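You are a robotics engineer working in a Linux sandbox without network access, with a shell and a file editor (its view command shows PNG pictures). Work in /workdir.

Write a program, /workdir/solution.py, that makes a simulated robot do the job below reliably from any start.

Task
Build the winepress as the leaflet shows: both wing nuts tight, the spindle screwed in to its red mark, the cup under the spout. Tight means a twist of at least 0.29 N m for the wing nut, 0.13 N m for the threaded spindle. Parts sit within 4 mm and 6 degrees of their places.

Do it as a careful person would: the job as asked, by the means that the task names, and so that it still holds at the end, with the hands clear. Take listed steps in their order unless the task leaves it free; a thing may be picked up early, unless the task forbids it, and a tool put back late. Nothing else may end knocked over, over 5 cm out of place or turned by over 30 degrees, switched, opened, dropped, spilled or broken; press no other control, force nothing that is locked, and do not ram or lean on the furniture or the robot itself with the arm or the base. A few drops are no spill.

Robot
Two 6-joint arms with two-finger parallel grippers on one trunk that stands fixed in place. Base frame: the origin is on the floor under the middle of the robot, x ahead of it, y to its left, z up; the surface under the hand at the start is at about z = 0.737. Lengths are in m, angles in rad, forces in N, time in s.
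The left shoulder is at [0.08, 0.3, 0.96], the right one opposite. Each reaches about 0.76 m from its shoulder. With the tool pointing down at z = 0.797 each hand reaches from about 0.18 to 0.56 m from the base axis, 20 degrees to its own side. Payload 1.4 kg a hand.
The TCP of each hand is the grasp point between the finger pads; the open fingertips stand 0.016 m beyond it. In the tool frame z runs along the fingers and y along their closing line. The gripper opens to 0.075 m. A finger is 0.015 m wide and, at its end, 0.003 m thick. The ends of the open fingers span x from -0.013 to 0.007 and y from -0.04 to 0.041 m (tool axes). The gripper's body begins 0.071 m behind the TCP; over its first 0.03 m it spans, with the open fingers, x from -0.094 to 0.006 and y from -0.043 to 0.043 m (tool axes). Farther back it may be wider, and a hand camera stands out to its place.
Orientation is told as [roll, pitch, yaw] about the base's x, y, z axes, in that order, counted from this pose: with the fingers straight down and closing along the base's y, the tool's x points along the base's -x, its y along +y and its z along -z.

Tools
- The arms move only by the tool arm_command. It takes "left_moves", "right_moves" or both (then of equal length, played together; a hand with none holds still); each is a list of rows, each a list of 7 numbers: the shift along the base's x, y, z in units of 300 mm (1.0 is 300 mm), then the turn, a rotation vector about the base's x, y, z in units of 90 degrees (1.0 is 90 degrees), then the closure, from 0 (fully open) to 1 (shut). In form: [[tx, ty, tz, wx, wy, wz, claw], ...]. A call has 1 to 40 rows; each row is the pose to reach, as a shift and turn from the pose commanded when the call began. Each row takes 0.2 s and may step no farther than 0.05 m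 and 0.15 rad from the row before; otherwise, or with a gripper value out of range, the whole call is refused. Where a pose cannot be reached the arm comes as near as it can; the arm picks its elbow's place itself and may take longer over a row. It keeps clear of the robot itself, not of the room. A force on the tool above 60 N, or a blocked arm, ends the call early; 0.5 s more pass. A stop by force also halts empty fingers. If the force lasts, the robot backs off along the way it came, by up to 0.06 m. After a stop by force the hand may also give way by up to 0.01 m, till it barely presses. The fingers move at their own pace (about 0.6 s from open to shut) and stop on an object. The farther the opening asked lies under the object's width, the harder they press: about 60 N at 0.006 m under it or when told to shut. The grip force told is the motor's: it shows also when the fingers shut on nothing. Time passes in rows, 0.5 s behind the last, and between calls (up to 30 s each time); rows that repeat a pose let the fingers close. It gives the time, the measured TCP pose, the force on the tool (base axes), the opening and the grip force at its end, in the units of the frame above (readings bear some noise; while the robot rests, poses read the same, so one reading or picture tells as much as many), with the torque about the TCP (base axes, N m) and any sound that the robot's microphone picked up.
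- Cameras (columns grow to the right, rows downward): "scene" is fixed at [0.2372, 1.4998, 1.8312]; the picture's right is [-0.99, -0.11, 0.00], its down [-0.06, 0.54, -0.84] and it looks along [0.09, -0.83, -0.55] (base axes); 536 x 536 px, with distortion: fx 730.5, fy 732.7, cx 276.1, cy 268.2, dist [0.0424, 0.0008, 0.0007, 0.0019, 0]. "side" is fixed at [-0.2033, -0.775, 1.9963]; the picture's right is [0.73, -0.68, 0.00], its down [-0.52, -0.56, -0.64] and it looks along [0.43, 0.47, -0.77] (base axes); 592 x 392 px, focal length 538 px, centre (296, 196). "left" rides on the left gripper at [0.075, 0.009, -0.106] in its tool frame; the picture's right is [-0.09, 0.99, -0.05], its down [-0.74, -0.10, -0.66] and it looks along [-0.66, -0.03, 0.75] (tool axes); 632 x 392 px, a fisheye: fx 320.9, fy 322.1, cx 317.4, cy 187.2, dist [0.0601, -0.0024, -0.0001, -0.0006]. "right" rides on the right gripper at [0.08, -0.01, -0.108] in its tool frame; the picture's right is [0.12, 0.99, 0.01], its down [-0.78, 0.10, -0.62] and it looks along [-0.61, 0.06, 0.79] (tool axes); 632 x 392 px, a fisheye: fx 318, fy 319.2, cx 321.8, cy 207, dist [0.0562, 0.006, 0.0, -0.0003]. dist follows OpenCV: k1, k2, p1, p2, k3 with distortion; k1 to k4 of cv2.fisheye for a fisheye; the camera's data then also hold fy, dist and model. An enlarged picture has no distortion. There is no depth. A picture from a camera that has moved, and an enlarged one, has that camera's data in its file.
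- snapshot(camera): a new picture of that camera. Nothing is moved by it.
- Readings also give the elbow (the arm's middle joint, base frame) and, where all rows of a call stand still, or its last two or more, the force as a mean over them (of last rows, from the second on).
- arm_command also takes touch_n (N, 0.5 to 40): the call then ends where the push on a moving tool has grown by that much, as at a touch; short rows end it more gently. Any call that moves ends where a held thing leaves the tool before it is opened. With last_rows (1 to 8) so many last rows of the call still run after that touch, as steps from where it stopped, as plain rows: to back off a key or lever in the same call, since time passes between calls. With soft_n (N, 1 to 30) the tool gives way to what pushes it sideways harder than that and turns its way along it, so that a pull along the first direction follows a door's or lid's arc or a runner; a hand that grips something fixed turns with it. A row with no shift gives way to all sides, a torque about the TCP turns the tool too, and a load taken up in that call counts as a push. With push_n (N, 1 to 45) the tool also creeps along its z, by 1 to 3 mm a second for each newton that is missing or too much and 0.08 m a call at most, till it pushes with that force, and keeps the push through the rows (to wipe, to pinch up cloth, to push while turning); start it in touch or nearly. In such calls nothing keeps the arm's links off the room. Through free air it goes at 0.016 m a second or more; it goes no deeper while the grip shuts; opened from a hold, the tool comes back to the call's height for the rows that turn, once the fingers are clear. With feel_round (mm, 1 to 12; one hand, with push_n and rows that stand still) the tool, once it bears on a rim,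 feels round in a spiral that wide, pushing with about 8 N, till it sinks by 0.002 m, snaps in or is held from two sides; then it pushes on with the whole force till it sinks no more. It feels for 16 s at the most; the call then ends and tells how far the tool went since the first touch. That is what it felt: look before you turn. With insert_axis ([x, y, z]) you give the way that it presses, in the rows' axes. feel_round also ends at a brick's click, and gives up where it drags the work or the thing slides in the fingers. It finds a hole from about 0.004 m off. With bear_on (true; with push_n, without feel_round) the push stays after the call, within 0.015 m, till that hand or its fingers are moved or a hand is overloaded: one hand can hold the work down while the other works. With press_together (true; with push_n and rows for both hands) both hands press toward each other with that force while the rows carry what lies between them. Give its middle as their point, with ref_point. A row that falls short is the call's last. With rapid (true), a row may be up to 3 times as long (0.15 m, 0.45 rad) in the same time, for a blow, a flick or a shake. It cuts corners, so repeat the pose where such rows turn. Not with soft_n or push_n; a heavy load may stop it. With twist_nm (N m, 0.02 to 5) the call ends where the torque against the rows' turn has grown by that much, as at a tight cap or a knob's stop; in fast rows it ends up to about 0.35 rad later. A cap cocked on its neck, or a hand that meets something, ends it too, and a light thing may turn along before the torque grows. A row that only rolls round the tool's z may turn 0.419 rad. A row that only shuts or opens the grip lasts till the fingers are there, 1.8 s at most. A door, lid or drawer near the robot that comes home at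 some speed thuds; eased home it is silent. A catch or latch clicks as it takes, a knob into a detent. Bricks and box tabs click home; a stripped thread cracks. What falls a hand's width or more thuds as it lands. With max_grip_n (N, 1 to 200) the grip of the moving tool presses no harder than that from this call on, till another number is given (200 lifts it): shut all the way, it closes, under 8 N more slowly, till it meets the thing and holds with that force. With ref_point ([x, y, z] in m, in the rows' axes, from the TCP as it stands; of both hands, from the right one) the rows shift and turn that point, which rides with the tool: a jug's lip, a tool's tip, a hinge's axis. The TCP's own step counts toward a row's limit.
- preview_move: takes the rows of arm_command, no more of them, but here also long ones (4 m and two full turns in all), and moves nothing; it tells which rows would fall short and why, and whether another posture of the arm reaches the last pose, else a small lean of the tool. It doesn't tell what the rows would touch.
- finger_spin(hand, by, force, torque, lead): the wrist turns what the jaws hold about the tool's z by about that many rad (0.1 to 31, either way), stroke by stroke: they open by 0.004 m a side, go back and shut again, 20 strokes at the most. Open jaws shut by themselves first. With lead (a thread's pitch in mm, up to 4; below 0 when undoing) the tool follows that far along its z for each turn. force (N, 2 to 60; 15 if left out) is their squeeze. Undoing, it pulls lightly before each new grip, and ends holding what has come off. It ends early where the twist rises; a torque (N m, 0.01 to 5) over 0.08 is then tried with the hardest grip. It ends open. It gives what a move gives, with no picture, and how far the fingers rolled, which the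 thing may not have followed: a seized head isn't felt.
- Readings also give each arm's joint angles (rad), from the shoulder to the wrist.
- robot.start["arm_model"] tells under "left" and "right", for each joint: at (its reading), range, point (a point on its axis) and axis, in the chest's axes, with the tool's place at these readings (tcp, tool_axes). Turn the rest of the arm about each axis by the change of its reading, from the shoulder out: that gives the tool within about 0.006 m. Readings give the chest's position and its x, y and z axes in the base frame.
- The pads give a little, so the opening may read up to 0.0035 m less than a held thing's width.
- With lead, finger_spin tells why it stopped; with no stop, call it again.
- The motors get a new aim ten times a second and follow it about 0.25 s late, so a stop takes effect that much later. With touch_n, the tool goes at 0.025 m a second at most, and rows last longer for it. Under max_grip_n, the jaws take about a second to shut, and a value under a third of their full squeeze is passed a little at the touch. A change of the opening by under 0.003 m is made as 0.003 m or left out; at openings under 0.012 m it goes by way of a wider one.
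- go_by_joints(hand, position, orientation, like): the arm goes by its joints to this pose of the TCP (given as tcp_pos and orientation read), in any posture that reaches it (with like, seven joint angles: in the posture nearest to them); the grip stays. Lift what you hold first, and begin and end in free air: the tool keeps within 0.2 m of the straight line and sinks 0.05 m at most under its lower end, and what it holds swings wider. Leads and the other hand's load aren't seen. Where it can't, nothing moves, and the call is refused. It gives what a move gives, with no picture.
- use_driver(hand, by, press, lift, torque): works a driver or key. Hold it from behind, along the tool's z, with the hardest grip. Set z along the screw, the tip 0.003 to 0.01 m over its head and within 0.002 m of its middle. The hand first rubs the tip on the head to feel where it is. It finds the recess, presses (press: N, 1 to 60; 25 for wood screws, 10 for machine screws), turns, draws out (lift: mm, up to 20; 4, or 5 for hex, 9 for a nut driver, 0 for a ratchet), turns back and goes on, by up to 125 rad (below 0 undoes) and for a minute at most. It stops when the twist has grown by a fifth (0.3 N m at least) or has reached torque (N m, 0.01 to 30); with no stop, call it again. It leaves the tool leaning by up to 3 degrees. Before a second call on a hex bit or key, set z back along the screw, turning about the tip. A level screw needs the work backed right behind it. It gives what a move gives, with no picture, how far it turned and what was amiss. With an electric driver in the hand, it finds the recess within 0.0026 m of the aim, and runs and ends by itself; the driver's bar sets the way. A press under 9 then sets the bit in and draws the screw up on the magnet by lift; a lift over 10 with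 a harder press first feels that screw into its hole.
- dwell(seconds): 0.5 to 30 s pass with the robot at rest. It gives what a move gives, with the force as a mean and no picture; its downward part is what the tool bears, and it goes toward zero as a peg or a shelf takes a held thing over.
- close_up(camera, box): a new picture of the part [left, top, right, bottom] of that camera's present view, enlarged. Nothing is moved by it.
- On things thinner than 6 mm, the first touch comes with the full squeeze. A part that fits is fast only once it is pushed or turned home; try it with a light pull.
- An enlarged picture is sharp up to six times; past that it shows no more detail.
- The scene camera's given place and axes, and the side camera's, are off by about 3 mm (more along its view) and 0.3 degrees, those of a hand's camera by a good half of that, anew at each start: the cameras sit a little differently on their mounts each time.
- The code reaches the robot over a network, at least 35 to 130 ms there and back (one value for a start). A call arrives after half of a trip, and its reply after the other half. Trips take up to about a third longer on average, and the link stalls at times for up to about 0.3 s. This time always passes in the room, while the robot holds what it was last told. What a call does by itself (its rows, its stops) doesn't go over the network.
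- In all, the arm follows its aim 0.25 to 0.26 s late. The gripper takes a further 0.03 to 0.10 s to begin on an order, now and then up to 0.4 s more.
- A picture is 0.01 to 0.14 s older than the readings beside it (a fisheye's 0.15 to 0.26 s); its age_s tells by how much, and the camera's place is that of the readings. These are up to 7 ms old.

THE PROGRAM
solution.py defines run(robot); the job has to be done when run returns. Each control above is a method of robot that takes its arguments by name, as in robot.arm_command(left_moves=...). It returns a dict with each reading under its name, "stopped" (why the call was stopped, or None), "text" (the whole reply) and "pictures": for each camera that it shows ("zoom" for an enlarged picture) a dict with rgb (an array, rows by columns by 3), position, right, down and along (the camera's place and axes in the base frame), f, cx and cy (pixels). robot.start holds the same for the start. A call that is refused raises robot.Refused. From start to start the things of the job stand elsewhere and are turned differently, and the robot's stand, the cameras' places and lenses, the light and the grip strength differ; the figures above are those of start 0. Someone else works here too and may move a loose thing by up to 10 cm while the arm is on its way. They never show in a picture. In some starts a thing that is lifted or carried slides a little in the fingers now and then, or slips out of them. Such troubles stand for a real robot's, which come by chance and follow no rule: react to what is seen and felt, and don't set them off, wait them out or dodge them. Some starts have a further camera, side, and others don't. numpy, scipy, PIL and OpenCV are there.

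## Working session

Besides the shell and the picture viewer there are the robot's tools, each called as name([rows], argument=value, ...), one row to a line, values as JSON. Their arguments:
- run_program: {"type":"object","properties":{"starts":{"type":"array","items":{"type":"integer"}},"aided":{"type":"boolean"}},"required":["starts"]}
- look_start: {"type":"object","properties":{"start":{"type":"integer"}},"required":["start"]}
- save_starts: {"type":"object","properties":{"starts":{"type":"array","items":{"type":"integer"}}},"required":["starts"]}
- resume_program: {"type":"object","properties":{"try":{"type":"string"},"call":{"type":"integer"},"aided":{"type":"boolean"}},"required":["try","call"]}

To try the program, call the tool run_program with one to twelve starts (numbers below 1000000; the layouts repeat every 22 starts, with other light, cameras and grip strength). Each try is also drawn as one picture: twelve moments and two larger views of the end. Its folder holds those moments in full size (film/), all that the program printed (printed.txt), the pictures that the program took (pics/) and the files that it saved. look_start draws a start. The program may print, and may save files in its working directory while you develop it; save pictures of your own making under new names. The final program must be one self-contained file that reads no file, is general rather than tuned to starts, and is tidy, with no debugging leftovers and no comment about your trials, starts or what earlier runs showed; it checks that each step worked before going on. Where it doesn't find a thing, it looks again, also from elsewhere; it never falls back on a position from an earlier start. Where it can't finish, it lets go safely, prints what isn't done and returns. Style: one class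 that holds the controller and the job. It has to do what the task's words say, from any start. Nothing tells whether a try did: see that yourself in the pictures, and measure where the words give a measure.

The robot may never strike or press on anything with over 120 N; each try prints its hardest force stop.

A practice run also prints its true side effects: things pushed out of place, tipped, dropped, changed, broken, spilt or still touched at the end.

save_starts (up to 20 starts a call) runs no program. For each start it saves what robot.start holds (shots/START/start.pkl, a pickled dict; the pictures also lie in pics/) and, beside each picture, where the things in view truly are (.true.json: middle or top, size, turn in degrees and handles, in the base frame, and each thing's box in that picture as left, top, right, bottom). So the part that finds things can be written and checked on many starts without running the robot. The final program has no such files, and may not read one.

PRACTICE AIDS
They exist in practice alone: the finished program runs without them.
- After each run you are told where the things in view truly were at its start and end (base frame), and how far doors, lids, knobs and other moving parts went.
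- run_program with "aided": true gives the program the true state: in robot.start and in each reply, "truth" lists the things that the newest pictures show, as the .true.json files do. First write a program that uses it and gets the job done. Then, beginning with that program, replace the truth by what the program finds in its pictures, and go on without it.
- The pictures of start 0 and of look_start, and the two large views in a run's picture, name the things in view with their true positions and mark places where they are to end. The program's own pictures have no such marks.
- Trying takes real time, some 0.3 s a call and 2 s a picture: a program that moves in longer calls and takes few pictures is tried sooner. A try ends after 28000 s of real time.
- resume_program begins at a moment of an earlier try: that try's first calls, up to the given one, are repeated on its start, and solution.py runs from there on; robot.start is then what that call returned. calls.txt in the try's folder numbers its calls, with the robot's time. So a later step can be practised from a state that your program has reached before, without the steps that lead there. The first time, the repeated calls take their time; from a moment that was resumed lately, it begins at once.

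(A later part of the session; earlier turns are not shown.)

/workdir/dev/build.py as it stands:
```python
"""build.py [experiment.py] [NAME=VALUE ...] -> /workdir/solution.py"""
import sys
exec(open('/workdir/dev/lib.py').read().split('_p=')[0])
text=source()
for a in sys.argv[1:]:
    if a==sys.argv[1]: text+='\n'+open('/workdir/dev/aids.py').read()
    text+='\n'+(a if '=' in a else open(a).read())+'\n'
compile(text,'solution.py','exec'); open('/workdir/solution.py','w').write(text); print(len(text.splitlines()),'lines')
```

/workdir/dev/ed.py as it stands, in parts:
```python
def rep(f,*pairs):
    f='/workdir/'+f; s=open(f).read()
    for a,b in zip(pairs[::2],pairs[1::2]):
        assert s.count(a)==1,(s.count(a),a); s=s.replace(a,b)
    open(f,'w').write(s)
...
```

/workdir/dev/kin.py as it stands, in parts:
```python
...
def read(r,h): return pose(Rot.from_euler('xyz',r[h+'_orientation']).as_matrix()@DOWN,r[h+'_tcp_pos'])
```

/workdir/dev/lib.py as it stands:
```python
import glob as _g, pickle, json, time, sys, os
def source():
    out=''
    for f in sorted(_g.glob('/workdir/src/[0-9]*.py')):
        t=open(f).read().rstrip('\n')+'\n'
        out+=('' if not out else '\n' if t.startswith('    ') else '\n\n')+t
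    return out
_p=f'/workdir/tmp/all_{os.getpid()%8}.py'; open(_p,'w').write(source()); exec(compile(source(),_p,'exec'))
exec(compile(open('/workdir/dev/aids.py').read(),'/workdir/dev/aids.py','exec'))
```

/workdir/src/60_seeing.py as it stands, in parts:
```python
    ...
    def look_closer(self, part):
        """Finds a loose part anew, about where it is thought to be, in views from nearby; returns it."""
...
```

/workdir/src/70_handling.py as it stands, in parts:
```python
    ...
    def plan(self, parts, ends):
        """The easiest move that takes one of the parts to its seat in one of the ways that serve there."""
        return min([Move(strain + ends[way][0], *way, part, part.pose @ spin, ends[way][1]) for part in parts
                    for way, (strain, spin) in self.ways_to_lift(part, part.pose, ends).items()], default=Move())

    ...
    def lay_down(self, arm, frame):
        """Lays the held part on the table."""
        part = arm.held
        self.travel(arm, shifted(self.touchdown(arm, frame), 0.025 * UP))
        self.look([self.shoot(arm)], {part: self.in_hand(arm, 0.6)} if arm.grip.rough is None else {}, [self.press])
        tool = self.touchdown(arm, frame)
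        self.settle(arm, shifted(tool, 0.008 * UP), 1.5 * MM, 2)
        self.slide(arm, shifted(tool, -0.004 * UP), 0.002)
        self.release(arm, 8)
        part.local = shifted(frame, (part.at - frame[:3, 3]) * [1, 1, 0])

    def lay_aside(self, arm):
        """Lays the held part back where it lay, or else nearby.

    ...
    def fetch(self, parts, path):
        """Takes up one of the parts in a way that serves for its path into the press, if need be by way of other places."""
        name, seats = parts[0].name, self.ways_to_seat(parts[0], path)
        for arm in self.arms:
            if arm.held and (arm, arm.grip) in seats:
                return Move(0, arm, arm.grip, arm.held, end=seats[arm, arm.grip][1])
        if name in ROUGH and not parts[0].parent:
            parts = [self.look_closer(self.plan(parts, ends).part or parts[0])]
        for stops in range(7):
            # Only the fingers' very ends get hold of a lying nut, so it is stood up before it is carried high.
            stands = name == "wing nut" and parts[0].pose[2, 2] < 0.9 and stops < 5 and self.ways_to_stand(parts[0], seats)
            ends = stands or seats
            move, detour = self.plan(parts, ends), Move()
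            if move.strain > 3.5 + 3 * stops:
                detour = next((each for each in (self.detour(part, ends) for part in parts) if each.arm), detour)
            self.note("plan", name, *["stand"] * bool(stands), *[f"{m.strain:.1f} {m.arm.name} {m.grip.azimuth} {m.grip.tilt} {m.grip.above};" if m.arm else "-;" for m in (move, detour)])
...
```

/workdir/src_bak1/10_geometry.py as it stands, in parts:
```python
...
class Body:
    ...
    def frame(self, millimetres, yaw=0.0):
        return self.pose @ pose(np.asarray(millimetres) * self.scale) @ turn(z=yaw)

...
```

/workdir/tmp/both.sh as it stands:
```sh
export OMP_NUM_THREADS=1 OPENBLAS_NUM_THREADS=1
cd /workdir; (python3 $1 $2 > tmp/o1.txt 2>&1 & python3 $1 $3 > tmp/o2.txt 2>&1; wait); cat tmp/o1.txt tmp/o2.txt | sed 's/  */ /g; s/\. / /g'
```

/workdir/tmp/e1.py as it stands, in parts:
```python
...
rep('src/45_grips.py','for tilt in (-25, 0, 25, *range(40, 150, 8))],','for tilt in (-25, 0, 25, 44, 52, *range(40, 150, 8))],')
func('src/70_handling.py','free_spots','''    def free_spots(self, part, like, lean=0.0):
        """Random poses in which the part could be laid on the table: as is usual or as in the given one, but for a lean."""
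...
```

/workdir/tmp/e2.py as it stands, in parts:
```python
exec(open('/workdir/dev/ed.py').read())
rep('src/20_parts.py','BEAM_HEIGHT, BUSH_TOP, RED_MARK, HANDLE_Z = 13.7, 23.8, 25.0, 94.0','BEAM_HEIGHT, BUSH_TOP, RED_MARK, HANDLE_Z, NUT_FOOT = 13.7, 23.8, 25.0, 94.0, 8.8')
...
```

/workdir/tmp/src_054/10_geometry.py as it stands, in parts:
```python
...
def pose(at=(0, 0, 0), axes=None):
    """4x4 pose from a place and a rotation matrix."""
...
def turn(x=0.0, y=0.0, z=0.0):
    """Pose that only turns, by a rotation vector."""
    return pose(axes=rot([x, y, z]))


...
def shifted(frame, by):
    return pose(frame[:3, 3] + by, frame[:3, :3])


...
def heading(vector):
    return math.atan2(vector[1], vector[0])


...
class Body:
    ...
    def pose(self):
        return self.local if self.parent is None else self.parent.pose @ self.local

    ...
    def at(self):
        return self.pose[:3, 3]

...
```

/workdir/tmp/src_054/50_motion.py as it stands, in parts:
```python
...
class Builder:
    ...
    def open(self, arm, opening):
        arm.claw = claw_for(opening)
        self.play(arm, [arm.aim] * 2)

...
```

```bash
cd /workdir; cat src/45_grips.py; cat src/20_parts.py | sed -n 1,140p
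```

```text
# ---------------------------------------------------------------- ways to hold the parts (millimetres and degrees)

@dataclasses.dataclass(eq=False)
class Grip:
    """A point of a part that lies between the pads, and the direction of the fingers."""
    at: tuple
    azimuth: float
    tilt: float
    width: float
    depth: float = 8  # of the point, from the fingers' ends
    spare: float = 8  # room on each side while the jaws are open
    cost: float = 0
    sink: float = 0  # so much deeper the fingers go where there is room
    above: float = 0  # so far above its seat the part is let go
    pivot: float = 0  # by so much the part may tip between the pads
    rough: np.ndarray = None  # for a grip in which the part may turn: the level frame in which the direction counts

    def tool(self, scale, pivot=0.0):
        """The hand's pose in the part's frame."""
        frame = pose(np.array(self.at) * scale, self.rough)
        return frame @ tool_pose((0, 0, 0), self.azimuth * DEG, (self.tilt - pivot) * DEG) @ pose((self.depth - 16) * MM * UP)

    def opening(self, scale, spare=None):
        return min(self.width * scale + 2 * (spare or self.spare) * MM, FULL_OPENING)


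def wall_grips(radius, width, angles, lowest, pivot):
    """Grips across a round wall; the fingers reach down to the lowest height."""
    return [Grip((radius * math.cos(angle * DEG), radius * math.sin(angle * DEG),
                  lowest + 8 * math.cos(tilt * DEG) + 6 * abs(math.sin(tilt * DEG))), angle + way, tilt, width,
                 above=1.5, pivot=pivot) for angle in angles for way in (90, -90) for tilt in TILTS]


TILTS = (-30, -15, 0, 15, 25, 32, 38, 43, 48, 53, 58, 64, 70, 76)
GRIPS = {
    "foot ring": wall_grips(57.4, 22.3, range(36, 145, 18), 3.5, 4),
    "top ring": wall_grips(57.4, 22.1, [0], 3.5, 0),
    "stave": [Grip((0, 0, 65), azimuth, tilt, width, 11, 6, cost) for tilt in TILTS
              for azimuth, width, cost in ((0, 10, 0.0), (90, 26, 0.1))]
             + [Grip((-7, 0, 66), 0, tilt, 10, 7, 6, 0.4) for tilt in TILTS[6:]]
             + [Grip((-9, 0, 66), 0, tilt, 10, 5, 6, 0.5) for tilt in (70, 76, 80)]
             + [Grip((0, 0, 73), 90, tilt, 26, 6, 6, 1.2, above=8) for tilt in TILTS[4:]]
             + [Grip((0, 0, 65), 90, tilt, 26, 0, 6, 0.7, sink=7) for tilt in range(54, 100, 8)],
    "plate": [Grip((0, 0, 49), 0, tilt, 25.8, above=1.5) for tilt in TILTS]
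             + [Grip((0, 0, 52), 0, tilt, 25.8, 6, cost=0.06 * above, above=above) for tilt in TILTS[5:11] for above in (6, 10, 14)],
    "beam": [Grip((0, 0, 15.5 + 5 * math.cos(tilt * DEG) + 6 * abs(math.sin(tilt * DEG))), azimuth, tilt, 26.6, 5)
             for azimuth in range(0, 180, 15) for tilt in TILTS],
    "wing nut": [Grip((0, 0, 16.4), 90, tilt, 41.6, 0, sink=7, pivot=max(0, 9 - abs(tilt - 76) / 2))
                 for tilt in (-25, 0, 25, 44, 52, *range(40, 150, 8))],
    "spindle": [Grip((0, 0, 45), 90, tilt, 11.7, 3, sink=7) for tilt in range(54, 140, 8)],
    "cup": [Grip((0, 0, 26), 0, tilt, 50.5, 12, above=1.5) for tilt in TILTS]
           + [Grip((0, y, 37), 0, tilt, 3, 3, cost=0.6, above=1.5) for y in (23.8, -23.8) for tilt in TILTS[5:12]],
}

# For moving a part about the table: a point of it, its width there, and the azimuths in which the fingers meet it squarely.
ROUGH = {"wing nut": [((0, 0, 14.5), 41.6, (90, 270)), ((14, 0, 12), 26, (0, 180)), ((-14, 0, 12), 26, (0, 180))],
         "spindle": [((0, 0, 62), 24, (90, 270)), ((20, 0, HANDLE_Z), 20, (0, 180)), ((-20, 0, HANDLE_Z), 20, (0, 180))],
         "stave": [((0, 0, 37.5), 40, (70, 110, 250, 290))]}


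def rough_grips(part):
    """Grips from all sides on a part as it lies now."""
    level = (inv(part.pose) @ turn(z=heading(np.cross(UP, part.pose[:3, 2]) + 0.3 * part.pose[:3, 0])))[:3, :3]
    return [Grip(at, azimuth + skew, tilt, width, 0, cost=0.4 + abs(skew) / 20, sink=8, rough=level)
            for at, width, azimuths in ROUGH.get(part.name, []) for azimuth in azimuths
            for skew in (0, -22, 22) for tilt in (0, 18, 32, 40, 46)]


# In how many turns about its axis a part is alike.
TURNS = {"top ring": 24, "plate": 24, "cup": 24}
# These parts are not centred by their seats; they are let go within so many millimetres of the middle.
LOOSE_FITS = {"foot ring": 1.8, "top ring": 1.8, "plate": 2.7, "cup": 1.8}
FIRST_TURN = 70 * DEG  # by this much a thread has taken


@dataclasses.dataclass
class Thread:
    """How a part is screwed home: its pitch (mm), the twists (N m) that it needs and that it gets, and the holds on it.

    A hold is a height on the part and its width there; the holds take turns every quarter of the way round."""
    pitch: float
    needed: float
    twist: float
    holds: list
    tilts: tuple  # of the fingers, at which they clear the rest of the part

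    def opening(self, scale):
        """Of the jaws, while they go back round the part."""
        return min(self.holds[-1][1] * scale + 0.028, FULL_OPENING)


THREADS = {"wing nut": Thread(1.25, 0.29, 0.46, [(11.5, 16), (16, 41.6)], (70, 78, 62, 54)),
           "spindle": Thread(3.0, 0.13, 0.24, [(40, 11.7)], (86, 92, 82))}
# ---------------------------------------------------------------- the kit (in millimetres, at its nominal size)

BOARD_TOP, TRAY_TOP, SHOULDER, STUD_TOP, POST_Y, CUP_X = 11.5, 61.8, 185.0, 211.5, 92.0, -122.0
SLOT_RADIUS, SLOT_FLOOR, FOOT_HEIGHT, STAVE_LENGTH = 56.0, 4.0, 18.0, 75.0
CONE_TOP, TOP_HEIGHT, GROOVE = 84.0, 15.2, 9.0
STAVE_TOP = TRAY_TOP + SLOT_FLOOR + STAVE_LENGTH
BEAM_HEIGHT, BUSH_TOP, RED_MARK, HANDLE_Z, NUT_FOOT = 13.7, 23.8, 25.0, 94.0, 8.8
BENCH = np.array([[-270, -645], [455, 645]])  # the most that the table top reaches out from the press that is screwed to it
RACK_PLACES = [(x, y, 6.0) for x in (-30, 30) for y in (-90, -45, 0, 45, 90)]
TOP_RIM, NO_RIMS = {"rims": (False, True)}, {"rims": (False, False)}


def press_shape():
    """Board, tray and posts. The origin is on the table, under the middle of the tray; the spout points to -x."""
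    solids = [box("board", (-159.5, 93.8), 134.3, (0, BOARD_TOP)),
              rod("board", 26.3, (0, BOARD_TOP + 0.2), pose((CUP_X, 0, 0)), **TOP_RIM),
              rod("cream", 29.2, (0, BOARD_TOP + 0.1), pose((CUP_X, 0, 0)), **TOP_RIM),
              box("cream", 85, 125, (58, TRAY_TOP), rims=(True, False)),
              box("cream", (81.5, 85), 125, (TRAY_TOP, 70), **TOP_RIM),
              box("cream", (-105.8, -85), 11.2, (58, TRAY_TOP))]
    for side in (1, -1):
        post = pose((0, side * POST_Y, 0))
        solids += [box("cream", 85, (side * 121.5, side * 125), (TRAY_TOP, 70), **TOP_RIM),
                   box("cream", (-85, -81.5), (side * 11.2, side * 125), (TRAY_TOP, 70), **TOP_RIM),
                   box("cream", (-105.8, -81.5), (side * 7.8, side * 11.2), (TRAY_TOP, 70), **TOP_RIM),
                   rod("steel", 10, (TRAY_TOP, 74), post, rims=(True, False)),
                   rod("steel", (10, 6), (74, 84), post, **NO_RIMS),
                   rod("steel", 6, (84, SHOULDER), post, **TOP_RIM),
                   rod("steel", 3.9, (SHOULDER, STUD_TOP), post, **TOP_RIM)]
        solids += [rod("red", (11.5, 8), (BOARD_TOP, 58), pose((x, side * 105, 0))) for x in (65, -65)]
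        solids += [rod("steel", 5.3, (BOARD_TOP, 15.3), pose((x, side * 120, 0)), **TOP_RIM) for x in (-145.2, -100.2)]
    return Shape(solids)


def slot_frame(index):
    """A slot's floor in the foot ring: x runs along the slot, y outward."""
    return turn(z=index * 36 * DEG) @ pose((0, SLOT_RADIUS, SLOT_FLOOR))


def foot_shape():
    solids = [rod("red", 68.6, (0, FOOT_HEIGHT))]
    for end in (1, -1):
        solids += [box("red", (end * 64, end * 100.7), (side * 11.1, side * 16.8), (0, 11.7)) for side in (1, -1)]
        solids.append(box("red", (end * 64, end * 81), 11.1, (0, 11.7)))
    slots = [box("red", 13.3, 5.3, (0, FOOT_HEIGHT - SLOT_FLOOR), slot_frame(k), **TOP_RIM) for k in range(10)]
    return Shape(solids, [rod("red", 46.3, (0, FOOT_HEIGHT))] + slots)


def nut_shape():
    wing = [(6.5, 4), (14.2, 6), (20.8, 14), (20.8, 18.8), (18, 22), (13, 21.5), (6.5, 12)]
    wings = [Solid("brass", wing, wing, -2, 2, turn(z=angle) @ turn(x=PI / 2)) for angle in (0, PI)]
    return Shape([rod("brass", (NUT_FOOT, 7), (0, 12.5))] + wings, [rod("brass", 4.1, (0, 12.5))])


def spindle_shape():
    return Shape([rod("steel", 5.85, (0, RED_MARK), rims=(True, False)), rod("mark", 6, (RED_MARK, 29.8)),
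                  rod("steel", 5.85, (29.8, 85), **NO_RIMS), rod("steel", 10, (85, 101.3)),
                  rod("black", 5.8, (-28.2, 28.2), pose((0, 0, HANDLE_Z)) @ turn(y=PI / 2))])


SHAPES = {
    "press": press_shape(), "foot ring": foot_shape(), "wing nut": nut_shape(), "spindle": spindle_shape(),
    "stave": Shape([box("beech", 13, 5, (0.4, STAVE_LENGTH - 0.4))]),
    "rack": Shape([box("rack", 55, 112, (0, 20))],
                  [box("rack", 14, 6, (0, 14), pose(place), **TOP_RIM) for place in RACK_PLACES]),
    "full rack": Shape([box("rack", 55, 112, (0, 20))]
                       + [box("beech", 13, 5, (0, STAVE_LENGTH), pose(place), **TOP_RIM) for place in RACK_PLACES]),
    "top ring": Shape([rod("red", 68.5, (0, 15.2))], [rod("red", 46.4, (0, 15.2))]),
    "plate": Shape([rod("beech", 43.9, (0, 15.5)), rod("steel", 12.9, (15.5, 58))]),
    "beam": Shape([box("red", 107.9, 13.9, (0, 13.6)), rod("brass", 13.3, (13.6, 23.8))],
                  [rod("red", 7.6, (0, 23.8))] + [rod("red", 4.4, (0, 13.6), pose((x, 0, 0))) for x in (POST_Y, -POST_Y)]),
    "cup": Shape([rod("enamel", (23.9, 26), (0, 41.6))], [rod("enamel", 23.8, (3, 41.6), **TOP_RIM)]),
    "block": Shape([box("rack", 28, 28, (0, 36))]),
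    "leaflet": Shape([Solid("paper", *[[(0, 0), (215, 0), (160, 278)]] * 2, -223, 223, turn(x=PI / 2))]),
    "table": Shape([box("green", (-260, 400), 640, (-30, 0))]),
    "trunk": Shape([box("dark", (-200, 178), 450, (-900, -97)), rod("dark", 50, (-110, 900), pose((-50, 0, 0)))]
                   + [rod("dark", 68, (-110, 50), pose((60, y, 0))) for y in (300, -300)]),
}

COUNTS = {"stave": 10, "wing nut": 2}

# How a part may be tipped (degrees about x and y) as it lies on the table, and over how much of a turn to look for it.
TIPPED = {"wing nut": [(98, 0), (116, 0), (0, 0)], "spindle": [(87.3, 0)], "stave": [(90, 0), (0, 90), (0, 0)],
          "block": [(0, 0), (90, 0)]}
FALLEN = {"beam": [(90, 0)], "cup": [(87, 0)], "plate": [(126, 0)]}
PERIOD = {"press": PI / 2, "leaflet": PI / 2, "top ring": 0, "plate": 0, "cup": 0, "wing nut": 2 * PI, "spindle": 2 * PI}


def rests(name, scale, fallen=False):
    """The poses in which a part may lie on the table with its middle over the origin."""
    for x, y in TIPPED.get(name, [(0, 0)]) + FALLEN.get(name, []) * fallen:
        frame = turn(x * DEG, y * DEG)
        middle = carry(frame, SHAPES[name].middle) * (name != "leaflet")
        yield shifted(frame, -scale * np.r_[middle[:2], carry(frame, SHAPES[name].corners)[:, 2].min()])


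def slant(frame, rest):
    """About how far (rad) a part's pose is tipped from one in which it may lie."""
    return norm(np.abs(frame[2, :3]) - np.abs(rest[2, :3]))


# ---------------------------------------------------------------- the gripper (in millimetres, tool axes)

# Sections of a finger: z, its span along x, and how far its inner and outer faces lie beyond the opening.
FINGER = [(16, -5, 4.9, 0, 2.9), (-9, -28, 5.2, 0.6, 7.1), (-42, -57.5, 5.6, 2.7, 20.2), (-54, -80, 5.8, 3.4, 24.8),
          (-66, -94, 6, 4, 26)]


def finger_solids(opening, sections=FINGER):
    solids = []
    for side in (1, -1):
        cuts = [rectangle((x0, x1), (side * (opening / 2 + inner), side * (opening / 2 + outer)))
                for _, x0, x1, inner, outer in sections]
        solids += [Solid("dark", cuts[k + 1], cuts[k], sections[k + 1][0], sections[k][0], rims=(False, k == 0))
                   for k in range(len(sections) - 1)]
    return solids


@functools.lru_cache(None)
def gripper_shape(opening):
    return Shape(finger_solids(opening) + [box("dark", (-94, 6), 43, (-87, -66)),
                                           rod("dark", 29, (-200, -87), pose((-44, 0, 0)))])


@functools.lru_cache(None)
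def gripper_balls(opening):
    """Balls (x, y, z, radius; in metres) that fill the gripper."""
    balls, sections = [], np.array(FINGER[::-1])
    for z in (14.6, 10.5, 6, 0, -8, -18, -32, -52):
        x0, x1, inner, outer = [np.interp(z, sections[:, 0], column) for column in sections[:, 1:].T]
        radius = (outer - inner) / 2
        balls += [(x, side * (opening / 2 + inner + radius), z, radius)
                  for x in np.linspace(x0 + radius, x1 - radius, 4) for side in (1, -1)]
    for z in range(-60, -20, 6):  # the outer edges on the camera's side
        _, x1, _, outer = [np.interp(z, sections[:, 0], column) for column in sections[:, 1:].T]
        balls += [(x1 - 2, side * (opening / 2 + outer - 2), z, 2) for side in (1, -1)]
    balls += [(-85, side * (opening / 2 + 13), -64, 11) for side in (1, -1)]
    balls += [(x, y, -76, 14) for x in (-82, -56, -30, -6) for y in (-31, 0, 31)]
    balls += [(-44, 0, z, 32) for z in (-105, -140, -175)] + [(-78, 0, -100, 17)]
    return np.array(balls) * MM
```

```bash
cd /workdir; cat src/75_placing.py src/80_screwing.py src/90_job.py
```

```text
    # ------------------------------------------------------------ putting parts in place

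    def watch(self, arm, points, tools):
        """Places the other arm's camera to see the points with this hand at its first pose, and clear of all of them."""
        other, middle, best = self.other(arm), np.mean(points, 0), (-math.inf, None)
        working, *swept = [arm.balls(arm.solve(tool), arm.opening) for tool in [*tools, arm.hand.pose]]
        own = unit((tools[0] @ arm.mount)[:3, 3] - middle)
        poses = [other.hand.pose] + [other.stance(middle, -other.side * azimuth * DEG, dip * DEG, far)
                                     for azimuth in range(0, 121, 15) for dip in range(6, 55, 12) for far in (0.32, 0.38, 0.45)]
        for hand in poses:
            camera, strain = hand @ other.mount, self.strain(other, [hand], other.opening)
            local, rays = carry(inv(camera), points), unit(points - camera[:3, 3])
            if strain < math.inf:
                scene = [thing for thing in self.things if thing is not arm.held] + [Body("hand", other.hand.shape, hand)]
                seen = cast(scene, camera[:3, 3], rays)[0] > norm(local, axis=1) - 0.012
                seen &= other.camera.inside(other.camera.lens(local), 15)
                seen &= np.all(norm(np.cross(rays[:, None], working[:, :3] - camera[:3, 3]), axis=-1) > working[:, 3], 1)
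                joints = other.solve(hand)
                apart = min(other.apart(np.vstack([working, *swept]), joints) - 0.09,
                            self.gaps(other.balls(joints, other.opening)).min(), 0.03)
                score = (3 * seen.mean() + norm(np.cross(own, rays[0])) - 0.3 * strain + 60 * apart
                         - 2 * norm(local[0]) + 0.5 * (hand is poses[0]))
                best = max(best, (score, hand), key=lambda entry: entry[0])
        if best[1] is not poses[0]:
            self.travel(other, best[1])
            self.get_bearings(other)

    def inspect(self, arm, doubts, reach=0.004, sure=0.42):
        """Fits a part at the press, and what else is in doubt, to enlarged views from both hands; tells how well."""
        part = next(iter(doubts))
        views = [self.shoot(each, part.middle - 0.01 * UP, part.radius + 0.025) for each in (arm, self.other(arm))]
        marks = [thing for thing in self.fitted("foot ring") + self.fitted("beam") + [self.press] if thing not in doubts]
        return self.look(views, doubts, marks, reach, sure)

    def line_up(self, arm, gate, onward):
        """Brings the held part, by sight, to just above a frame on its path; tells whether it got near."""
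        part, base = arm.held, gate.parent
        within = 0.7 * MM + 0.005 * part.radius
        for attempt in range(6):
            doubts = {part: self.in_hand(arm, 0.25 if attempt else 0.6)}
            if base is not self.press:
                doubts[base] = level_spread(base, 0.5, 0.3, 0.05)
            if self.inspect(arm, doubts, 0.003 if attempt else 0.006) < 0.25:
                raise Failed(f"the {part.name} is not seen in the hand")
            goal = shifted(gate.pose, 0.003 * UP)
            error = offset(part.pose, goal)
            self.note("line up", tw(error))
            tools = [self.hand_for(arm, frame) for frame in (goal, shifted(onward.pose, 0.004 * UP))]
            if norm(error[3:]) > 0.5 or not all(self.feasible(arm, tool, 0.0055) for tool in tools):
                raise Failed(f"the {part.name} has turned in the fingers")
            miss = math.hypot(*error[:2], 0.4 * error[2], 0.5 * part.radius * norm(error[3:]))
            if miss < within * (1 + 0.15 * attempt):
                break
            if error[2] > 0.003 and norm(error[:2]) > 0.002:  # too low to go sideways
                self.settle(arm, shifted(arm.hand.pose, error[2] * UP), 2 * MM, 2)
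            self.settle(arm, tools[0], 0.8 * within)
        return miss < 0.005

    def seek(self, arm, gate):
        """Lowers the held part past a frame at which it may catch, feeling about if it does; tells whether it passed."""
        part = arm.held
        aim = self.hand_for(arm, shifted(gate.pose, -0.0065 * UP))
        self.slide(arm, aim, 0.0015)
        for attempt in range(7):
            if attempt % 2 or 0.004 < gate.at[2] - part.at[2] < 0.0052:
                self.inspect(arm, {part: self.in_hand(arm, 0.4)})
            error = part.at - gate.at
            self.note("seek", tw(offset(gate.pose, part.pose)), arm.force)
            passed = error[2] < (-0.0022 if part.name in THREADS and attempt > 2 else -0.004)  # a thread may take that early
            if passed or norm(error[:2]) > 0.0035:
                return passed
            aim = shifted(aim, -0.6 * error * [1, 1, 0] - 0.0005 * UP)
            self.wiggle(arm, aim, 2 * attempt)
        return False

    def ease(self, arm, gate):
        """Sets a part that has tipped in the fingers and jams upright again, and wiggles it on toward a frame."""
        tool = self.hand_for(arm, gate.pose)
        if self.feasible(arm, shifted(tool, 0.004 * UP)):
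            self.slide(arm, tool, 0.002)
            self.wiggle(arm, tool, 0)
            self.inspect(arm, {arm.held: self.in_hand(arm, 0.4)})

    def misplacement(self, part, seat):
        """The shift and turn from a seat to a part, less the turns that do not matter."""
        yaw = heading((inv(seat.pose) @ part.pose)[:3, 0])
        return offset(seat.pose, part.pose @ turn(z=wrap(yaw, PI) * (part.name in ("foot ring", "beam")) - yaw))

    def sits(self, part, seat, aside=3.2, above=2.5):
        """Whether a part is at its seat, or at most so many millimetres beside and above it."""
        error = self.misplacement(part, seat)
        aside += 1.5 * (part.name == "plate" and not any(arm.held for arm in self.arms))  # the foot ring keeps it nearer
        self.note("seat", tw(error)) if norm(error[:3]) < 0.03 else None
        return norm(error[:2]) < aside * MM and -0.01 < error[2] < above * MM and norm(error[3:]) < 5.5 * DEG

    def nearly_at(self, part, frame, within):
        """Whether a part is so near to a frame of its path that it can go there straight."""
        error = self.misplacement(part, frame)
        return norm(error[:2]) + part.radius * norm(error[3:]) < within and abs(error[2]) < within / 3

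    def lower(self, arm, path):
        """Takes the held part from above its path down to its seat at the path's end."""
        part, seat, above = arm.held, path[-1], arm.grip.above
        loose, threaded = part.name in LOOSE_FITS, part.name in THREADS
        # A part that fits loosely is lined up once more and set down lightly, for a push would make it skid.
        heights = max(above - 1, 1.2) - np.array([1, 0]) if loose else [above - 4]
        path = path[:-1] + [Body("gate", None, shifted(seat.local, z * MM * UP), seat.parent) for z in heights]
        above = FOOT_HEIGHT - 2 if part.name == "plate" else above + (2.6 if loose else 4.5)
        for attempt in range(6):
            for gate, onward in zip(path, path[1:]):
                drop = gate.at[2] - onward.at[2]
                if not self.line_up(arm, gate, onward) or drop > 0.004 and not self.seek(arm, gate):
                    break
                short = 0.0 if onward is path[-1] else 0.003 + 0.05 * drop
                tool = self.hand_for(arm, shifted(onward.pose, short * UP))
                self.slide(arm, tool, 0.003 + 0.04 * drop)
            else:
                self.settle(arm, tool, 1.3 * MM, 2 * loose)
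                self.inspect(arm, {part: self.in_hand(arm, 0.4)})
                if part.name == "stave" and not self.sits(part, seat, 5, above):
                    self.ease(arm, onward)
                    above = max(above, min(above + 2.5, 9))  # from there it drops home by itself
                aside = LOOSE_FITS[part.name] + 0.3 * attempt if loose else 5
                if self.sits(part, seat, aside, above) and (not threaded or self.start_thread(arm, seat)):
                    return
            path = path[path.index(gate):]
            self.slide(arm, self.hand_for(arm, shifted(gate.pose, (0.005 if drop > 0 else 0.003) * UP)), 0.003)
        raise Failed(f"the {part.name} does not go into its place")

    def put(self, arm, path):
        """Puts the held part into the press along a path of frames, lets go and sees that it sits."""
        part, seat, threaded = arm.held, path[-1], arm.held.name in THREADS
        afar = not self.nearly_at(part, path[0], 0.036)
        start = self.hand_for(arm, shifted(path[0].pose, 0.014 * UP)) if afar else arm.hand.pose
        end = self.hand_for(arm, shifted(seat.pose, arm.grip.above * MM * UP))
        tools = [start, end, swung(end, seat.at, -FIRST_TURN * threaded)]
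        if afar:
            if not all(self.feasible(arm, tool) for tool in tools):
                raise Failed(f"the {part.name} sits askew in the fingers")
            self.travel(arm, start)
        skin, droop = part.skin(path[0].pose), arm.droop
        self.watch(arm, np.r_[[path[0].at], skin[::len(skin) // 12 + 1]], tools)
        try:
            self.lower(arm, path)
        except Failed:
            arm.droop = droop
            self.play(arm, [arm.joints] * 2)
            if not arm.held:
                self.back_off(arm)
                raise
            # A plate that is through the top ring stays, for it would take the ring along on its way out.
            if part.name != "plate" or part.at[2] > self.fitted("top ring")[0].at[2] - 0.01:
                self.slide(arm, start, 0.006)
                raise
        if threaded:
            part.attach(self.press)
            self.release(arm, 15)
        else:
            self.release(arm, 8 if part.name == "cup" else 4)
            part.local = shifted(part.pose, (seat.at - part.at) * UP)
            hidden = part.name == "plate"  # only its knob shows now, which does not tell a tilt from a shift
            part.attach(self.press if hidden else None)
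            if self.inspect(arm, {part: spread(2, 0.3 if hidden else 2)}, 0.006) < 0.3 or not self.sits(part, seat):
                raise Failed(f"the {part.name} does not sit in its place")

    def retake(self, part, path):
        """Takes hold of a loosely fitting part that stands nearly on its path; returns the move and the rest of the path."""
        rest = next((path[k:] for k in reversed(range(len(path))) if self.nearly_at(part, path[k], 0.023)), [])
        if not rest or part.name not in LOOSE_FITS or any(arm.held for arm in self.arms):
            return None
        part.parent, part.local = None, nudged(rest[0].pose, self.misplacement(part, rest[0]))
        ways = self.ways_to_hold(part, [part.pose, rest[-1].pose], True)
        move = min([Move(strain, *way, part, part.pose @ spin, spin) for way, (strain, spin) in ways.items()], default=None)
        if move:
            self.pick(move, 0.003)
        return move and (move, rest)
    # ------------------------------------------------------------ screwing

    def circle(self, arm, tool, axis, first, last, pace=0.1):
        """Swings a hand pose about the upright through a point, from one angle to another."""
        angles = np.linspace(first, last, int(abs(last - first) / pace) + 2)[1:]
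        self.play(arm, [arm.solve(swung(tool, axis, angle)) for angle in angles])

    def start_thread(self, arm, seat):
        """Turns the held part under a light push; tells whether it then holds against a pull, and else lifts it off."""
        part = arm.held
        tool = self.hand_for(arm, shifted(seat.pose, -0.003 * UP))
        end, sunk = -FIRST_TURN, max(part.at[2], seat.at[2] + 0.001)
        while end > -2.0 and self.strain(arm, [swung(tool, seat.at, end - 0.1)], arm.opening, [part]) < 2:
            end -= 0.1
        self.circle(arm, tool, seat.at, 0, end, 0.08)
        for pull, give in ((0.009, 0.0013), (0.016, 0.003)):
            self.slide(arm, shifted(swung(tool, seat.at, end), pull * UP), 0.002)
            self.inspect(arm, {part: self.in_hand(arm, 0.4)})
            self.note("thread", round(end / DEG), round((part.at[2] - seat.at[2]) / MM, 1), arm.force)
            if part.at[2] < sunk + give and norm((part.at - seat.at)[:2]) < 0.004:
                self.slide(arm, swung(tool, seat.at, end), 0.002)
                return True
        self.circle(arm, shifted(tool, pull * UP), seat.at, end, 0)
        return False

    def hold_on(self, part, height, azimuth, tilt):
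        """The hand's pose with the fingers on both sides of an upright part's axis."""
        return tool_pose(part.point((0, 0, height)), azimuth, tilt * DEG) @ pose(-0.01 * UP)

    def sweep(self, part, seat):
        """The arm, the tilt and a wide span of azimuths in which a hand can go round the part, all its way down."""
        best, thread = (0.0,), THREADS[part.name]
        for arm, tilt in itertools.product(self.arms, thread.tilts):
            worth = 0.0
            for azimuth in heading(part.at - arm.base) + np.arange(-65, 66, 5) * DEG:
                tool = self.hold_on(part, thread.holds[0][0], azimuth, tilt)
                strain = self.strain(arm, [tool, shifted(tool, seat.at - part.at)], thread.opening(self.scale), [part])
                first = first if worth else azimuth
                worth = worth + 1 - 0.2 * strain - 0.08 * thread.tilts.index(tilt) if strain < 2.5 else 0.0
                best = max(best, (worth, arm, tilt, first, azimuth), key=lambda entry: entry[0])
        if not best[0]:
            self.daring = min(self.daring + 0.1, 0.3)
            raise Failed(f"no room to turn the {part.name}")
        _, arm, tilt, low, high = best
        spare = max(0.0, high - low - 1.85) / 2
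        return arm, tilt, low + spare, high - spare

    def stroke(self, arm, seat, tool, angle, stride, limit):
        """Turns the gripped part clockwise by the angle, at most a stride at a time, until a twist is felt; returns the last felt."""
        turned, twist = 0.0, 0.0
        self.twists = []  # dev
        while turned < angle and twist < limit and arm.grips:
            step = min(angle - turned, max(2 * DEG, stride * (1 - twist / limit)))
            self.circle(arm, tool, seat.at, -turned, -turned - step, 0.03 + 0.1 * step)
            turned += step + 1e-9
            twist = (arm.torque + np.cross(arm.hand.at - seat.at, arm.force))[2]
            self.twists.append(round(100 * twist))  # dev
        return twist

    def regrip(self, arm, part, seat, tool, tilt, low, high):
        """Goes back round the part with open jaws and takes a new hold; returns the hand's pose and whether the hold is good."""
        holds, wings = THREADS[part.name].holds, heading(part.pose[:3, 0])
        quarters = math.floor((high + 0.1 - wings) / (PI / 2))
        azimuth = wings + quarters * PI / 2
        if len(holds) == 1 or azimuth < low + 0.3:
            quarters, azimuth = quarters + 1, high
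        self.circle(arm, self.hold_on(part, holds[-1][0] + 2, 0, tilt), seat.at, heading(tool[:3, 2]), azimuth, 0.12)
        self.find_on_thread(arm, part)
        skew = wrap(heading(part.pose[:3, 0]) - wings, PI) * (len(holds) > 1)
        height, width = holds[quarters % len(holds)]
        if abs(skew) > 0.25:
            return self.hold_on(part, height, azimuth, tilt), False
        tool = self.hold_on(part, height, min(azimuth + skew, high + 0.1), tilt)
        self.settle(arm, tool, 2 * MM, 2)
        self.open(arm, width * self.scale - 0.012)
        return tool, bool(arm.grips)

    def on_thread(self, part, top):
        """Whether a part stands upright in line with a thread, at most a little above its top."""
        error = self.misplacement(part, top)
        return norm(error[:2]) < 0.007 and -0.035 < error[2] < 0.001 and part.radius * norm(error[3:]) < 0.006

    def find_on_thread(self, arm, part):
        """Sees how far a part is screwed down and how it is turned."""
        if self.inspect(arm, {part: spread([0.05, 0.05, 0.8], [0.1, 0.1, 10])}, 0.006, 0.5) < 0.3:
            part.attach(None)
            raise Failed(f"the {part.name} is no longer seen on its thread")

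    def tighten(self, part, seat):
        """Screws a part whose thread has taken down to its seat, stroke by stroke, and tightens it."""
        thread, idling, firm = THREADS[part.name], [0.03], 0
        part.attach(self.press)
        part.local = seat.local @ pose((part.at - seat.at) * UP) @ turn(z=heading(part.local[:3, 0]))
        arm, tilt, low, high = self.sweep(part, seat)
        self.note("sweep", arm.name, tilt, round(low / DEG), round(high / DEG))
        tools = [self.hold_on(part, thread.holds[-1][0] + 2, azimuth, tilt) for azimuth in np.linspace(high, low, 4)]
        tool, wide = tools[-1], thread.opening(self.scale)
        self.set_jaws(arm, wide)
        self.watch(arm, part.skin(part.pose), tools + [tool @ pose(-0.03 * UP)])
        self.travel(arm, tool @ pose(-0.025 * UP))
        self.find_on_thread(arm, part)
        self.slide(arm, tool, 0.006)
        for _ in range(60):
            tool, good = self.regrip(arm, part, seat, tool, tilt, low, high)
            before = heading(arm.hand.pose[:3, 2])
            height, idle = part.at[2] - seat.at[2], np.median(idling)
            home = height < 0.002
            stride = 4 * DEG if firm else thread.twist / 0.04 * DEG if home else 1.0
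            pushed = shifted(tool, -0.005 * (height > 0.0045) * UP)  # a thread that has barely taken could climb off
            twist = self.stroke(arm, seat, pushed, wrap(heading(tool[:3, 2]) - low) * good, stride, idle + thread.twist) - idle
            turned = wrap(heading(arm.hand.pose[:3, 2]) - before)
            self.note("stroke", round((part.at - seat.at)[2] / MM, 1), round(arm.opening / MM, 1), round(turned / DEG), *self.twists)
            tool = swung(tool, seat.at, turned)
            self.open(arm, wide)
            firm = firm + 1 if home and twist > 1.25 * thread.needed else firm * (turned > -0.6)
            turned = min(0.0, turned + 0.3 * twist)  # the pads give
            part.local = part.local @ turn(z=turned) @ pose(turned / (2 * PI) * thread.pitch * MM * UP)
            if firm > 3 or firm > 1 and twist > thread.twist:
                self.slide(arm, shifted(tool @ pose(-0.03 * UP), 0.005 * UP), 0.008)
                self.tight.append(part)
                return
            idling += [idle + twist] * (good and not home)
        raise Failed(f"the {part.name} does not get tight")
    # ------------------------------------------------------------ the job

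    def install(self, parts, *path):
        """Puts one of the parts into the press along a path of frames, unless one sits there already; returns that part."""
        seat = path[-1]
        part = next((part for part in parts if self.sits(part, seat, 3.2 + 4 * self.daring)), None)
        if not part:
            move, path = self.retake(parts[0], path) or (self.fetch(parts, path), path)
            self.put(move.arm, [Body("gate", None, gate.local @ move.end, gate.parent) for gate in path])
            part = move.part
        part.attach(self.press)
        if part.name not in THREADS:
            play = np.array([1, 1, 0, 0, 0, 1]) * (part.name not in ("beam", "stave"))
            part.local = inv(self.press.pose) @ nudged(seat.pose, play * self.misplacement(part, seat))
        return part

    def fitted(self, name):
        return [part for part in self.named(name) if part.parent is self.press]

    def set_foot_ring(self):
        path = [self.press.spot(0, 0, z, PI / 2) for z in (STUD_TOP, CONE_TOP, TRAY_TOP)]
        path[0].local = path[0].local @ turn(x=-5 * DEG)  # with its far side raised, it is easier to reach over the studs
        self.install(self.loose("foot ring"), *path)

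    def slots(self):
        """The mouth and the floor of each slot of the foot ring, the far ones first."""
        return [[foot.spot(*slot_frame(k)[:2, 3], z, k * 36 * DEG) for z in (FOOT_HEIGHT, SLOT_FLOOR)]
                for foot in self.fitted("foot ring") for k in (5, 4, 6, 3, 7, 2, 8, 1, 9, 0)]

    def set_stave(self, number):
        """Fills a slot; if that takes a grip for which the rack leaves no room, by way of a nearer slot."""
        slot, *others = self.slots()[number:]
        if self.standing_in(slot):
            return
        parked = [stave for other in others for stave in self.standing_in(other)]
        staves = parked if len(parked) == 1 else self.loose("stave")
        ends = self.ways_to_seat(staves[0], slot)
        least, relay = self.plan(staves, ends).strain, None
        for other in others * bool(least > 3.5 and not parked):
            onward = self.ways_to_lift(staves[0], other[1].pose, ends)
            if onward:
                strain = (min(onward[way][0] + ends[way][0] for way in onward)
                          + self.plan(staves, self.ways_to_seat(staves[0], other)).strain)
                least, relay = (strain, other) if strain < least else (least, relay)
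        self.install([self.install(staves, *relay)] if relay else staves, *slot)

    def standing_in(self, slot):
        """The stave in a slot, as a list; it is taken to stand square there."""
        staves = [stave for stave in self.named("stave") if norm(stave.middle - slot[1].point(stave.shape.middle)) < 0.006]
        for stave in staves:
            stave.parent, stave.local = self.press, inv(self.press.pose) @ slot[1].pose
        return staves

    def set_top_ring(self):
        self.install(self.loose("top ring"), *[self.press.spot(0, 0, z, PI / 2) for z in (STAVE_TOP, STAVE_TOP - GROOVE)])

    def set_plate(self):
        """Lowers the plate through both rings, and sees whether it has pushed the upper one aside."""
        top, foot = self.fitted("top ring")[0], self.fitted("foot ring")[0]
        self.install(self.loose("plate"), top.spot(0, 0, TOP_HEIGHT), foot.spot(0, 0, FOOT_HEIGHT), self.press.spot(0, 0, TRAY_TOP, PI / 2))
        self.inspect(self.arms[0], {top: level_spread(top, 1.5, 0.3, 0.05)})

    def set_beam(self):
        self.install(self.loose("beam"), *[self.press.spot(0, 0, z, PI / 2) for z in (STUD_TOP, SHOULDER)])

    def set_screw(self, name, y, top, taken, home):
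        """Starts a threaded part, unless it is on its thread already, and screws it home."""
        top, taken, home = [self.press.spot(0, y, z) for z in (top, taken, home)]
        started = [part for part in self.named(name) if part.parent in (None, self.press) and self.on_thread(part, top)]
        part = started[0] if started else self.install(self.loose(name), top, taken)
        if part not in self.tight:
            self.tighten(part, home)

    def set_nut(self, side):
        self.set_screw("wing nut", side * POST_Y, STUD_TOP, STUD_TOP - 6, SHOULDER + BEAM_HEIGHT)

    def set_spindle(self):
        bush = SHOULDER + BUSH_TOP
        self.set_screw("spindle", 0, bush, bush - 10, bush - RED_MARK)

    def set_cup(self):
        self.install(self.loose("cup"), *[self.press.spot(x, 0, BOARD_TOP) for x in (CUP_X - 24, CUP_X)])

    def mind_top_ring(self):
        """Sees from above whether the top ring has been nudged aside since it was set, and if so sets it right."""
        top = self.fitted("top ring")[0]
        for arm in self.arms:
            self.rest(arm, -0.2)
            self.get_bearings(arm)
        self.inspect(self.arms[0], {top: level_spread(top, 3, 0.3, 0.5)}, 0.008)
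        self.set_top_ring()

    def steps(self):
        return [("find the parts", self.survey), ("set the foot ring", self.set_foot_ring),
                *[(f"set stave {k + 1}", functools.partial(self.set_stave, k)) for k in range(10)],
                ("look over the staves", self.survey), ("set the top ring", self.set_top_ring),
                ("set the plate", self.set_plate), ("keep the top ring centred", self.set_top_ring), ("set the beam", self.set_beam),
                ("tighten the left wing nut", lambda: self.set_nut(1)), ("tighten the right wing nut", lambda: self.set_nut(-1)),
                ("screw in the spindle", self.set_spindle), ("set the cup", self.set_cup),
                ("keep the top ring centred", self.mind_top_ring), ("look over the finished press", self.survey)]

    def withdraw(self):
        """Lays down what a hand holds, and takes both hands clear."""
        for arm in sorted(self.arms, key=lambda arm: (bool(arm.held), arm.hand.at[2])):
            self.mishaps[arm, arm.grip] += 1
            if arm.held:
                self.lay_aside(arm)
            elif arm.grips or arm.squeeze > 3:
                self.open(arm, arm.opening + 0.014)
            self.rest(arm, 0.4)
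            if not arm.held:
                arm.grip = None
                arm.anchor()

    def build(self):
        """Takes the steps in their order; after a setback it withdraws, looks over the table and tries again."""
        steps, number, setbacks, upset = self.steps(), 0, collections.Counter(), False
        while number < len(steps) and setbacks[number] < 8:
            what, step = steps[number]
            try:
                if upset:
                    self.withdraw()
                    if step != self.survey:
                        self.survey()
                step()
                self.note("DONE", what)
                number, upset, self.daring = number + 1, False, 0.0
            except Exception as trouble:  # whatever went wrong, a held part has to be laid down safely
                print(f"Trying to {what}: {trouble}.")
                if not isinstance(trouble, Failed): __import__("traceback").print_exc(file=__import__("sys").stdout)  # dev
                setbacks[number] += 1
                number, upset = (1, False) if isinstance(trouble, Undone) else (number, True)
        if steps[number:]:
            with contextlib.suppress(Failed, self.robot.Refused):
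                self.withdraw()
            print("Not done: " + ", ".join(what for what, _ in steps[number:]) + ".")


def run(robot):
    Builder(robot).build()
```

```bash
cd /workdir; cat > tmp/e3.py <<'EOF'
exec(open('/workdir/dev/ed.py').read())
rep('src/70_handling.py', "parts = [self.look_closer(self.plan(parts, ends).part or parts[0])]", "parts = [self.look_closer(self.plan(parts, seats).part or parts[0])]",
"""        part.local = shifted(frame, (part.at - frame[:3, 3]) * [1, 1, 0])
""", """        part.local = shifted(frame, (part.at - frame[:3, 3]) * [1, 1, 0])
        if frame[2, 2] > 0.75:  # if it leans, it drops onto its base
            part.local = pose([*part.at[:2], self.table.at[2]]) @ turn(z=heading(frame[:3, 0]))
""")
EOF
python3 tmp/e3.py; python3 dev/build.py dev/go.py MAXFAIL=10; PLAN="wing nut" timeout 560 bash tmp/both.sh dev/sim.py "1 3 5" "7 14 12" | uniq | head -70 | cut -c1-200
```

```text
2720 lines
 wing nut stand -; 4.2 right 0 18 0;
 wing nut stand 1.7 right 90 72 0; -;
 wing nut 1.4 left 90 56 0; -;
 wing nut stand -; 3.5 right 90 32 0;
 wing nut stand 1.6 right 90 72 0; -;
 wing nut 1.1 right 90 48 0; -;
1 798 calls; worst gap -7.7 after set the beam lay_down 55s
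 wing nut stand -; 3.8 right 90 18 0;
 wing nut stand 1.6 right 90 72 0; -;
 wing nut 1.3 right 90 56 0; -;
 wing nut -; 3.1 right 180 46 0;
 wing nut 1.2 right 90 44 0; -;
3 804 calls; worst gap -8.2 after tighten the right wing nut lay_down 56s
 wing nut stand 1.9 right 90 72 0; -;
 wing nut 1.3 left 90 48 0; -;
 wing nut stand -; 4.0 right 90 120 0;
 wing nut stand 1.9 right 90 80 0; -;
 wing nut 1.1 right 90 44 0; -;
5 800 calls; worst gap -6.5 after tighten the left wing nut lay_down 61s
 wing nut stand -; 3.4 left 90 120 0;
 wing nut stand 1.9 right 90 72 0; -;
 wing nut 1.1 left 90 40 0; -;
 wing nut stand -; 3.7 right 0 18 0;
 wing nut stand 1.8 right 90 72 0; -;
 wing nut 1.4 left 90 48 0; -;
7 791 calls; worst gap -8.7 after set the beam lay_down 64s
 wing nut stand -; 3.8 right 90 0 0;
 wing nut stand 1.7 right 90 72 0; -;
 wing nut 1.3 right 90 48 0; -;
 wing nut stand -; 4.9 right 90 0 0;
 wing nut stand 1.6 right 90 72 0; -;
 wing nut 1.0 right 90 40 0; -;
14 767 calls; worst gap -7.7 after set the beam lay_down 67s
 wing nut stand 4.9 right 90 88 0; 3.7 right 90 104 0;
 wing nut stand 1.6 right 90 72 0; -;
 wing nut 1.0 right 90 44 0; -;
 wing nut stand -; 3.8 right 180 0 0;
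 wing nut stand 1.6 right 90 72 0; -;
 wing nut 1.0 right 90 40 0; -;
12 825 calls; worst gap -8.2 after tighten the left wing nut lay_down 93s
```

```bash
cd /workdir; cat dev/go.py; cat dev/build.py; (OFF=1 timeout 500 bash tmp/both.sh dev/sim.py "p=0.01 2 8" "p=0.01 4 9" | uniq | head -40 | cut -c1-160)
```

```text
CP=None; PREP=lambda b:0; FIRST=0; LAST=99; ONLY=None; MAXFAIL=3
class Enough(BaseException): pass
def run(robot):
    import traceback, builtins
    b=begin(robot,CP); PREP(b); out=sys.stdout; sys.stdout=open('log.txt','w'); t0=time.time(); fails=[]; last=['']
    steps=[s for k,s in enumerate(b.steps()) if ((k in ONLY) if ONLY else FIRST<=k<=LAST)]
    Builder.steps=lambda s: steps
    def pr(*a,**k):
        k['flush']=True
        if a and a[0]=='DONE': last[0]=a[1]; return mark(b,f'{a[1]} real {time.time()-t0:.0f}')
        builtins.print(*a,**k)
        if a and str(a[0]).startswith('Trying'):
            fails.append(f'@{b.robot.n}'+a[0].split(':')[1].replace(' the','')[:34]); mark(b,'FAIL')
            if len(fails)>=MAXFAIL: raise Enough
    globals()['print']=pr
    try: b.build()
    except Enough: pass
    except Exception as e:
        traceback.print_exc(file=sys.stdout); mark(b,'CRASH'); fails.append('CRASH '+repr(e))
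    sys.stdout=out; print('last:',last[0],*fails,'real',round(time.time()-t0))
"""build.py [experiment.py] [NAME=VALUE ...] -> /workdir/solution.py"""
import sys
exec(open('/workdir/dev/lib.py').read().split('_p=')[0])
text=source()
for a in sys.argv[1:]:
    if a==sys.argv[1]: text+='\n'+open('/workdir/dev/aids.py').read()
    text+='\n'+(a if '=' in a else open(a).read())+'\n'
compile(text,'solution.py','exec'); open('/workdir/solution.py','w').write(text); print(len(text.splitlines()),'lines')
Trying to set the foot ring: the foot ring does not sit in its place.
Trying to set the top ring: the top ring is not seen in the hand.
Trying to set the top ring: the top ring does not sit in its place.
Trying to set the cup: the cup does not sit in its place.
2 928 calls; worst gap -8.1 after tighten the left wing nut lay_down 62s
Trying to set the foot ring: the foot ring does not sit in its place.
Trying to set the top ring: the top ring does not sit in its place.
Trying to set the cup: the cup does not sit in its place.
8 904 calls; worst gap -6.8 after set the beam lay_down 62s
Trying to set the foot ring: the foot ring does not sit in its place.
Trying to set the top ring: the top ring does not sit in its place.
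Trying to set the top ring: the top ring is not seen in the hand.
Trying to set the cup: the cup does not sit in its place.
4 915 calls; worst gap -7.1 after set the beam lay_down 69s
Trying to set the foot ring: the foot ring does not sit in its place.
Trying to set the foot ring: the foot ring is not where it was.
Trying to set stave 6: the stave is not seen in the hand.
Trying to set the top ring: the top ring does not sit in its place.
Trying to set the cup: the cup does not sit in its place.
9 994 calls; worst gap -7.5 after set the beam lay_down 79s
```

```bash
cd /workdir; python3 dev/build.py dev/go.py MAXFAIL=8 "ONLY=[0,16,17,18]" "Builder.tighten=lambda s,p,h: s.tight.append(p)"; tail -4 solution.py
```

```text
2724 lines

ONLY=[0,16,17,18]

Builder.tighten=lambda s,p,h: s.tight.append(p)
```

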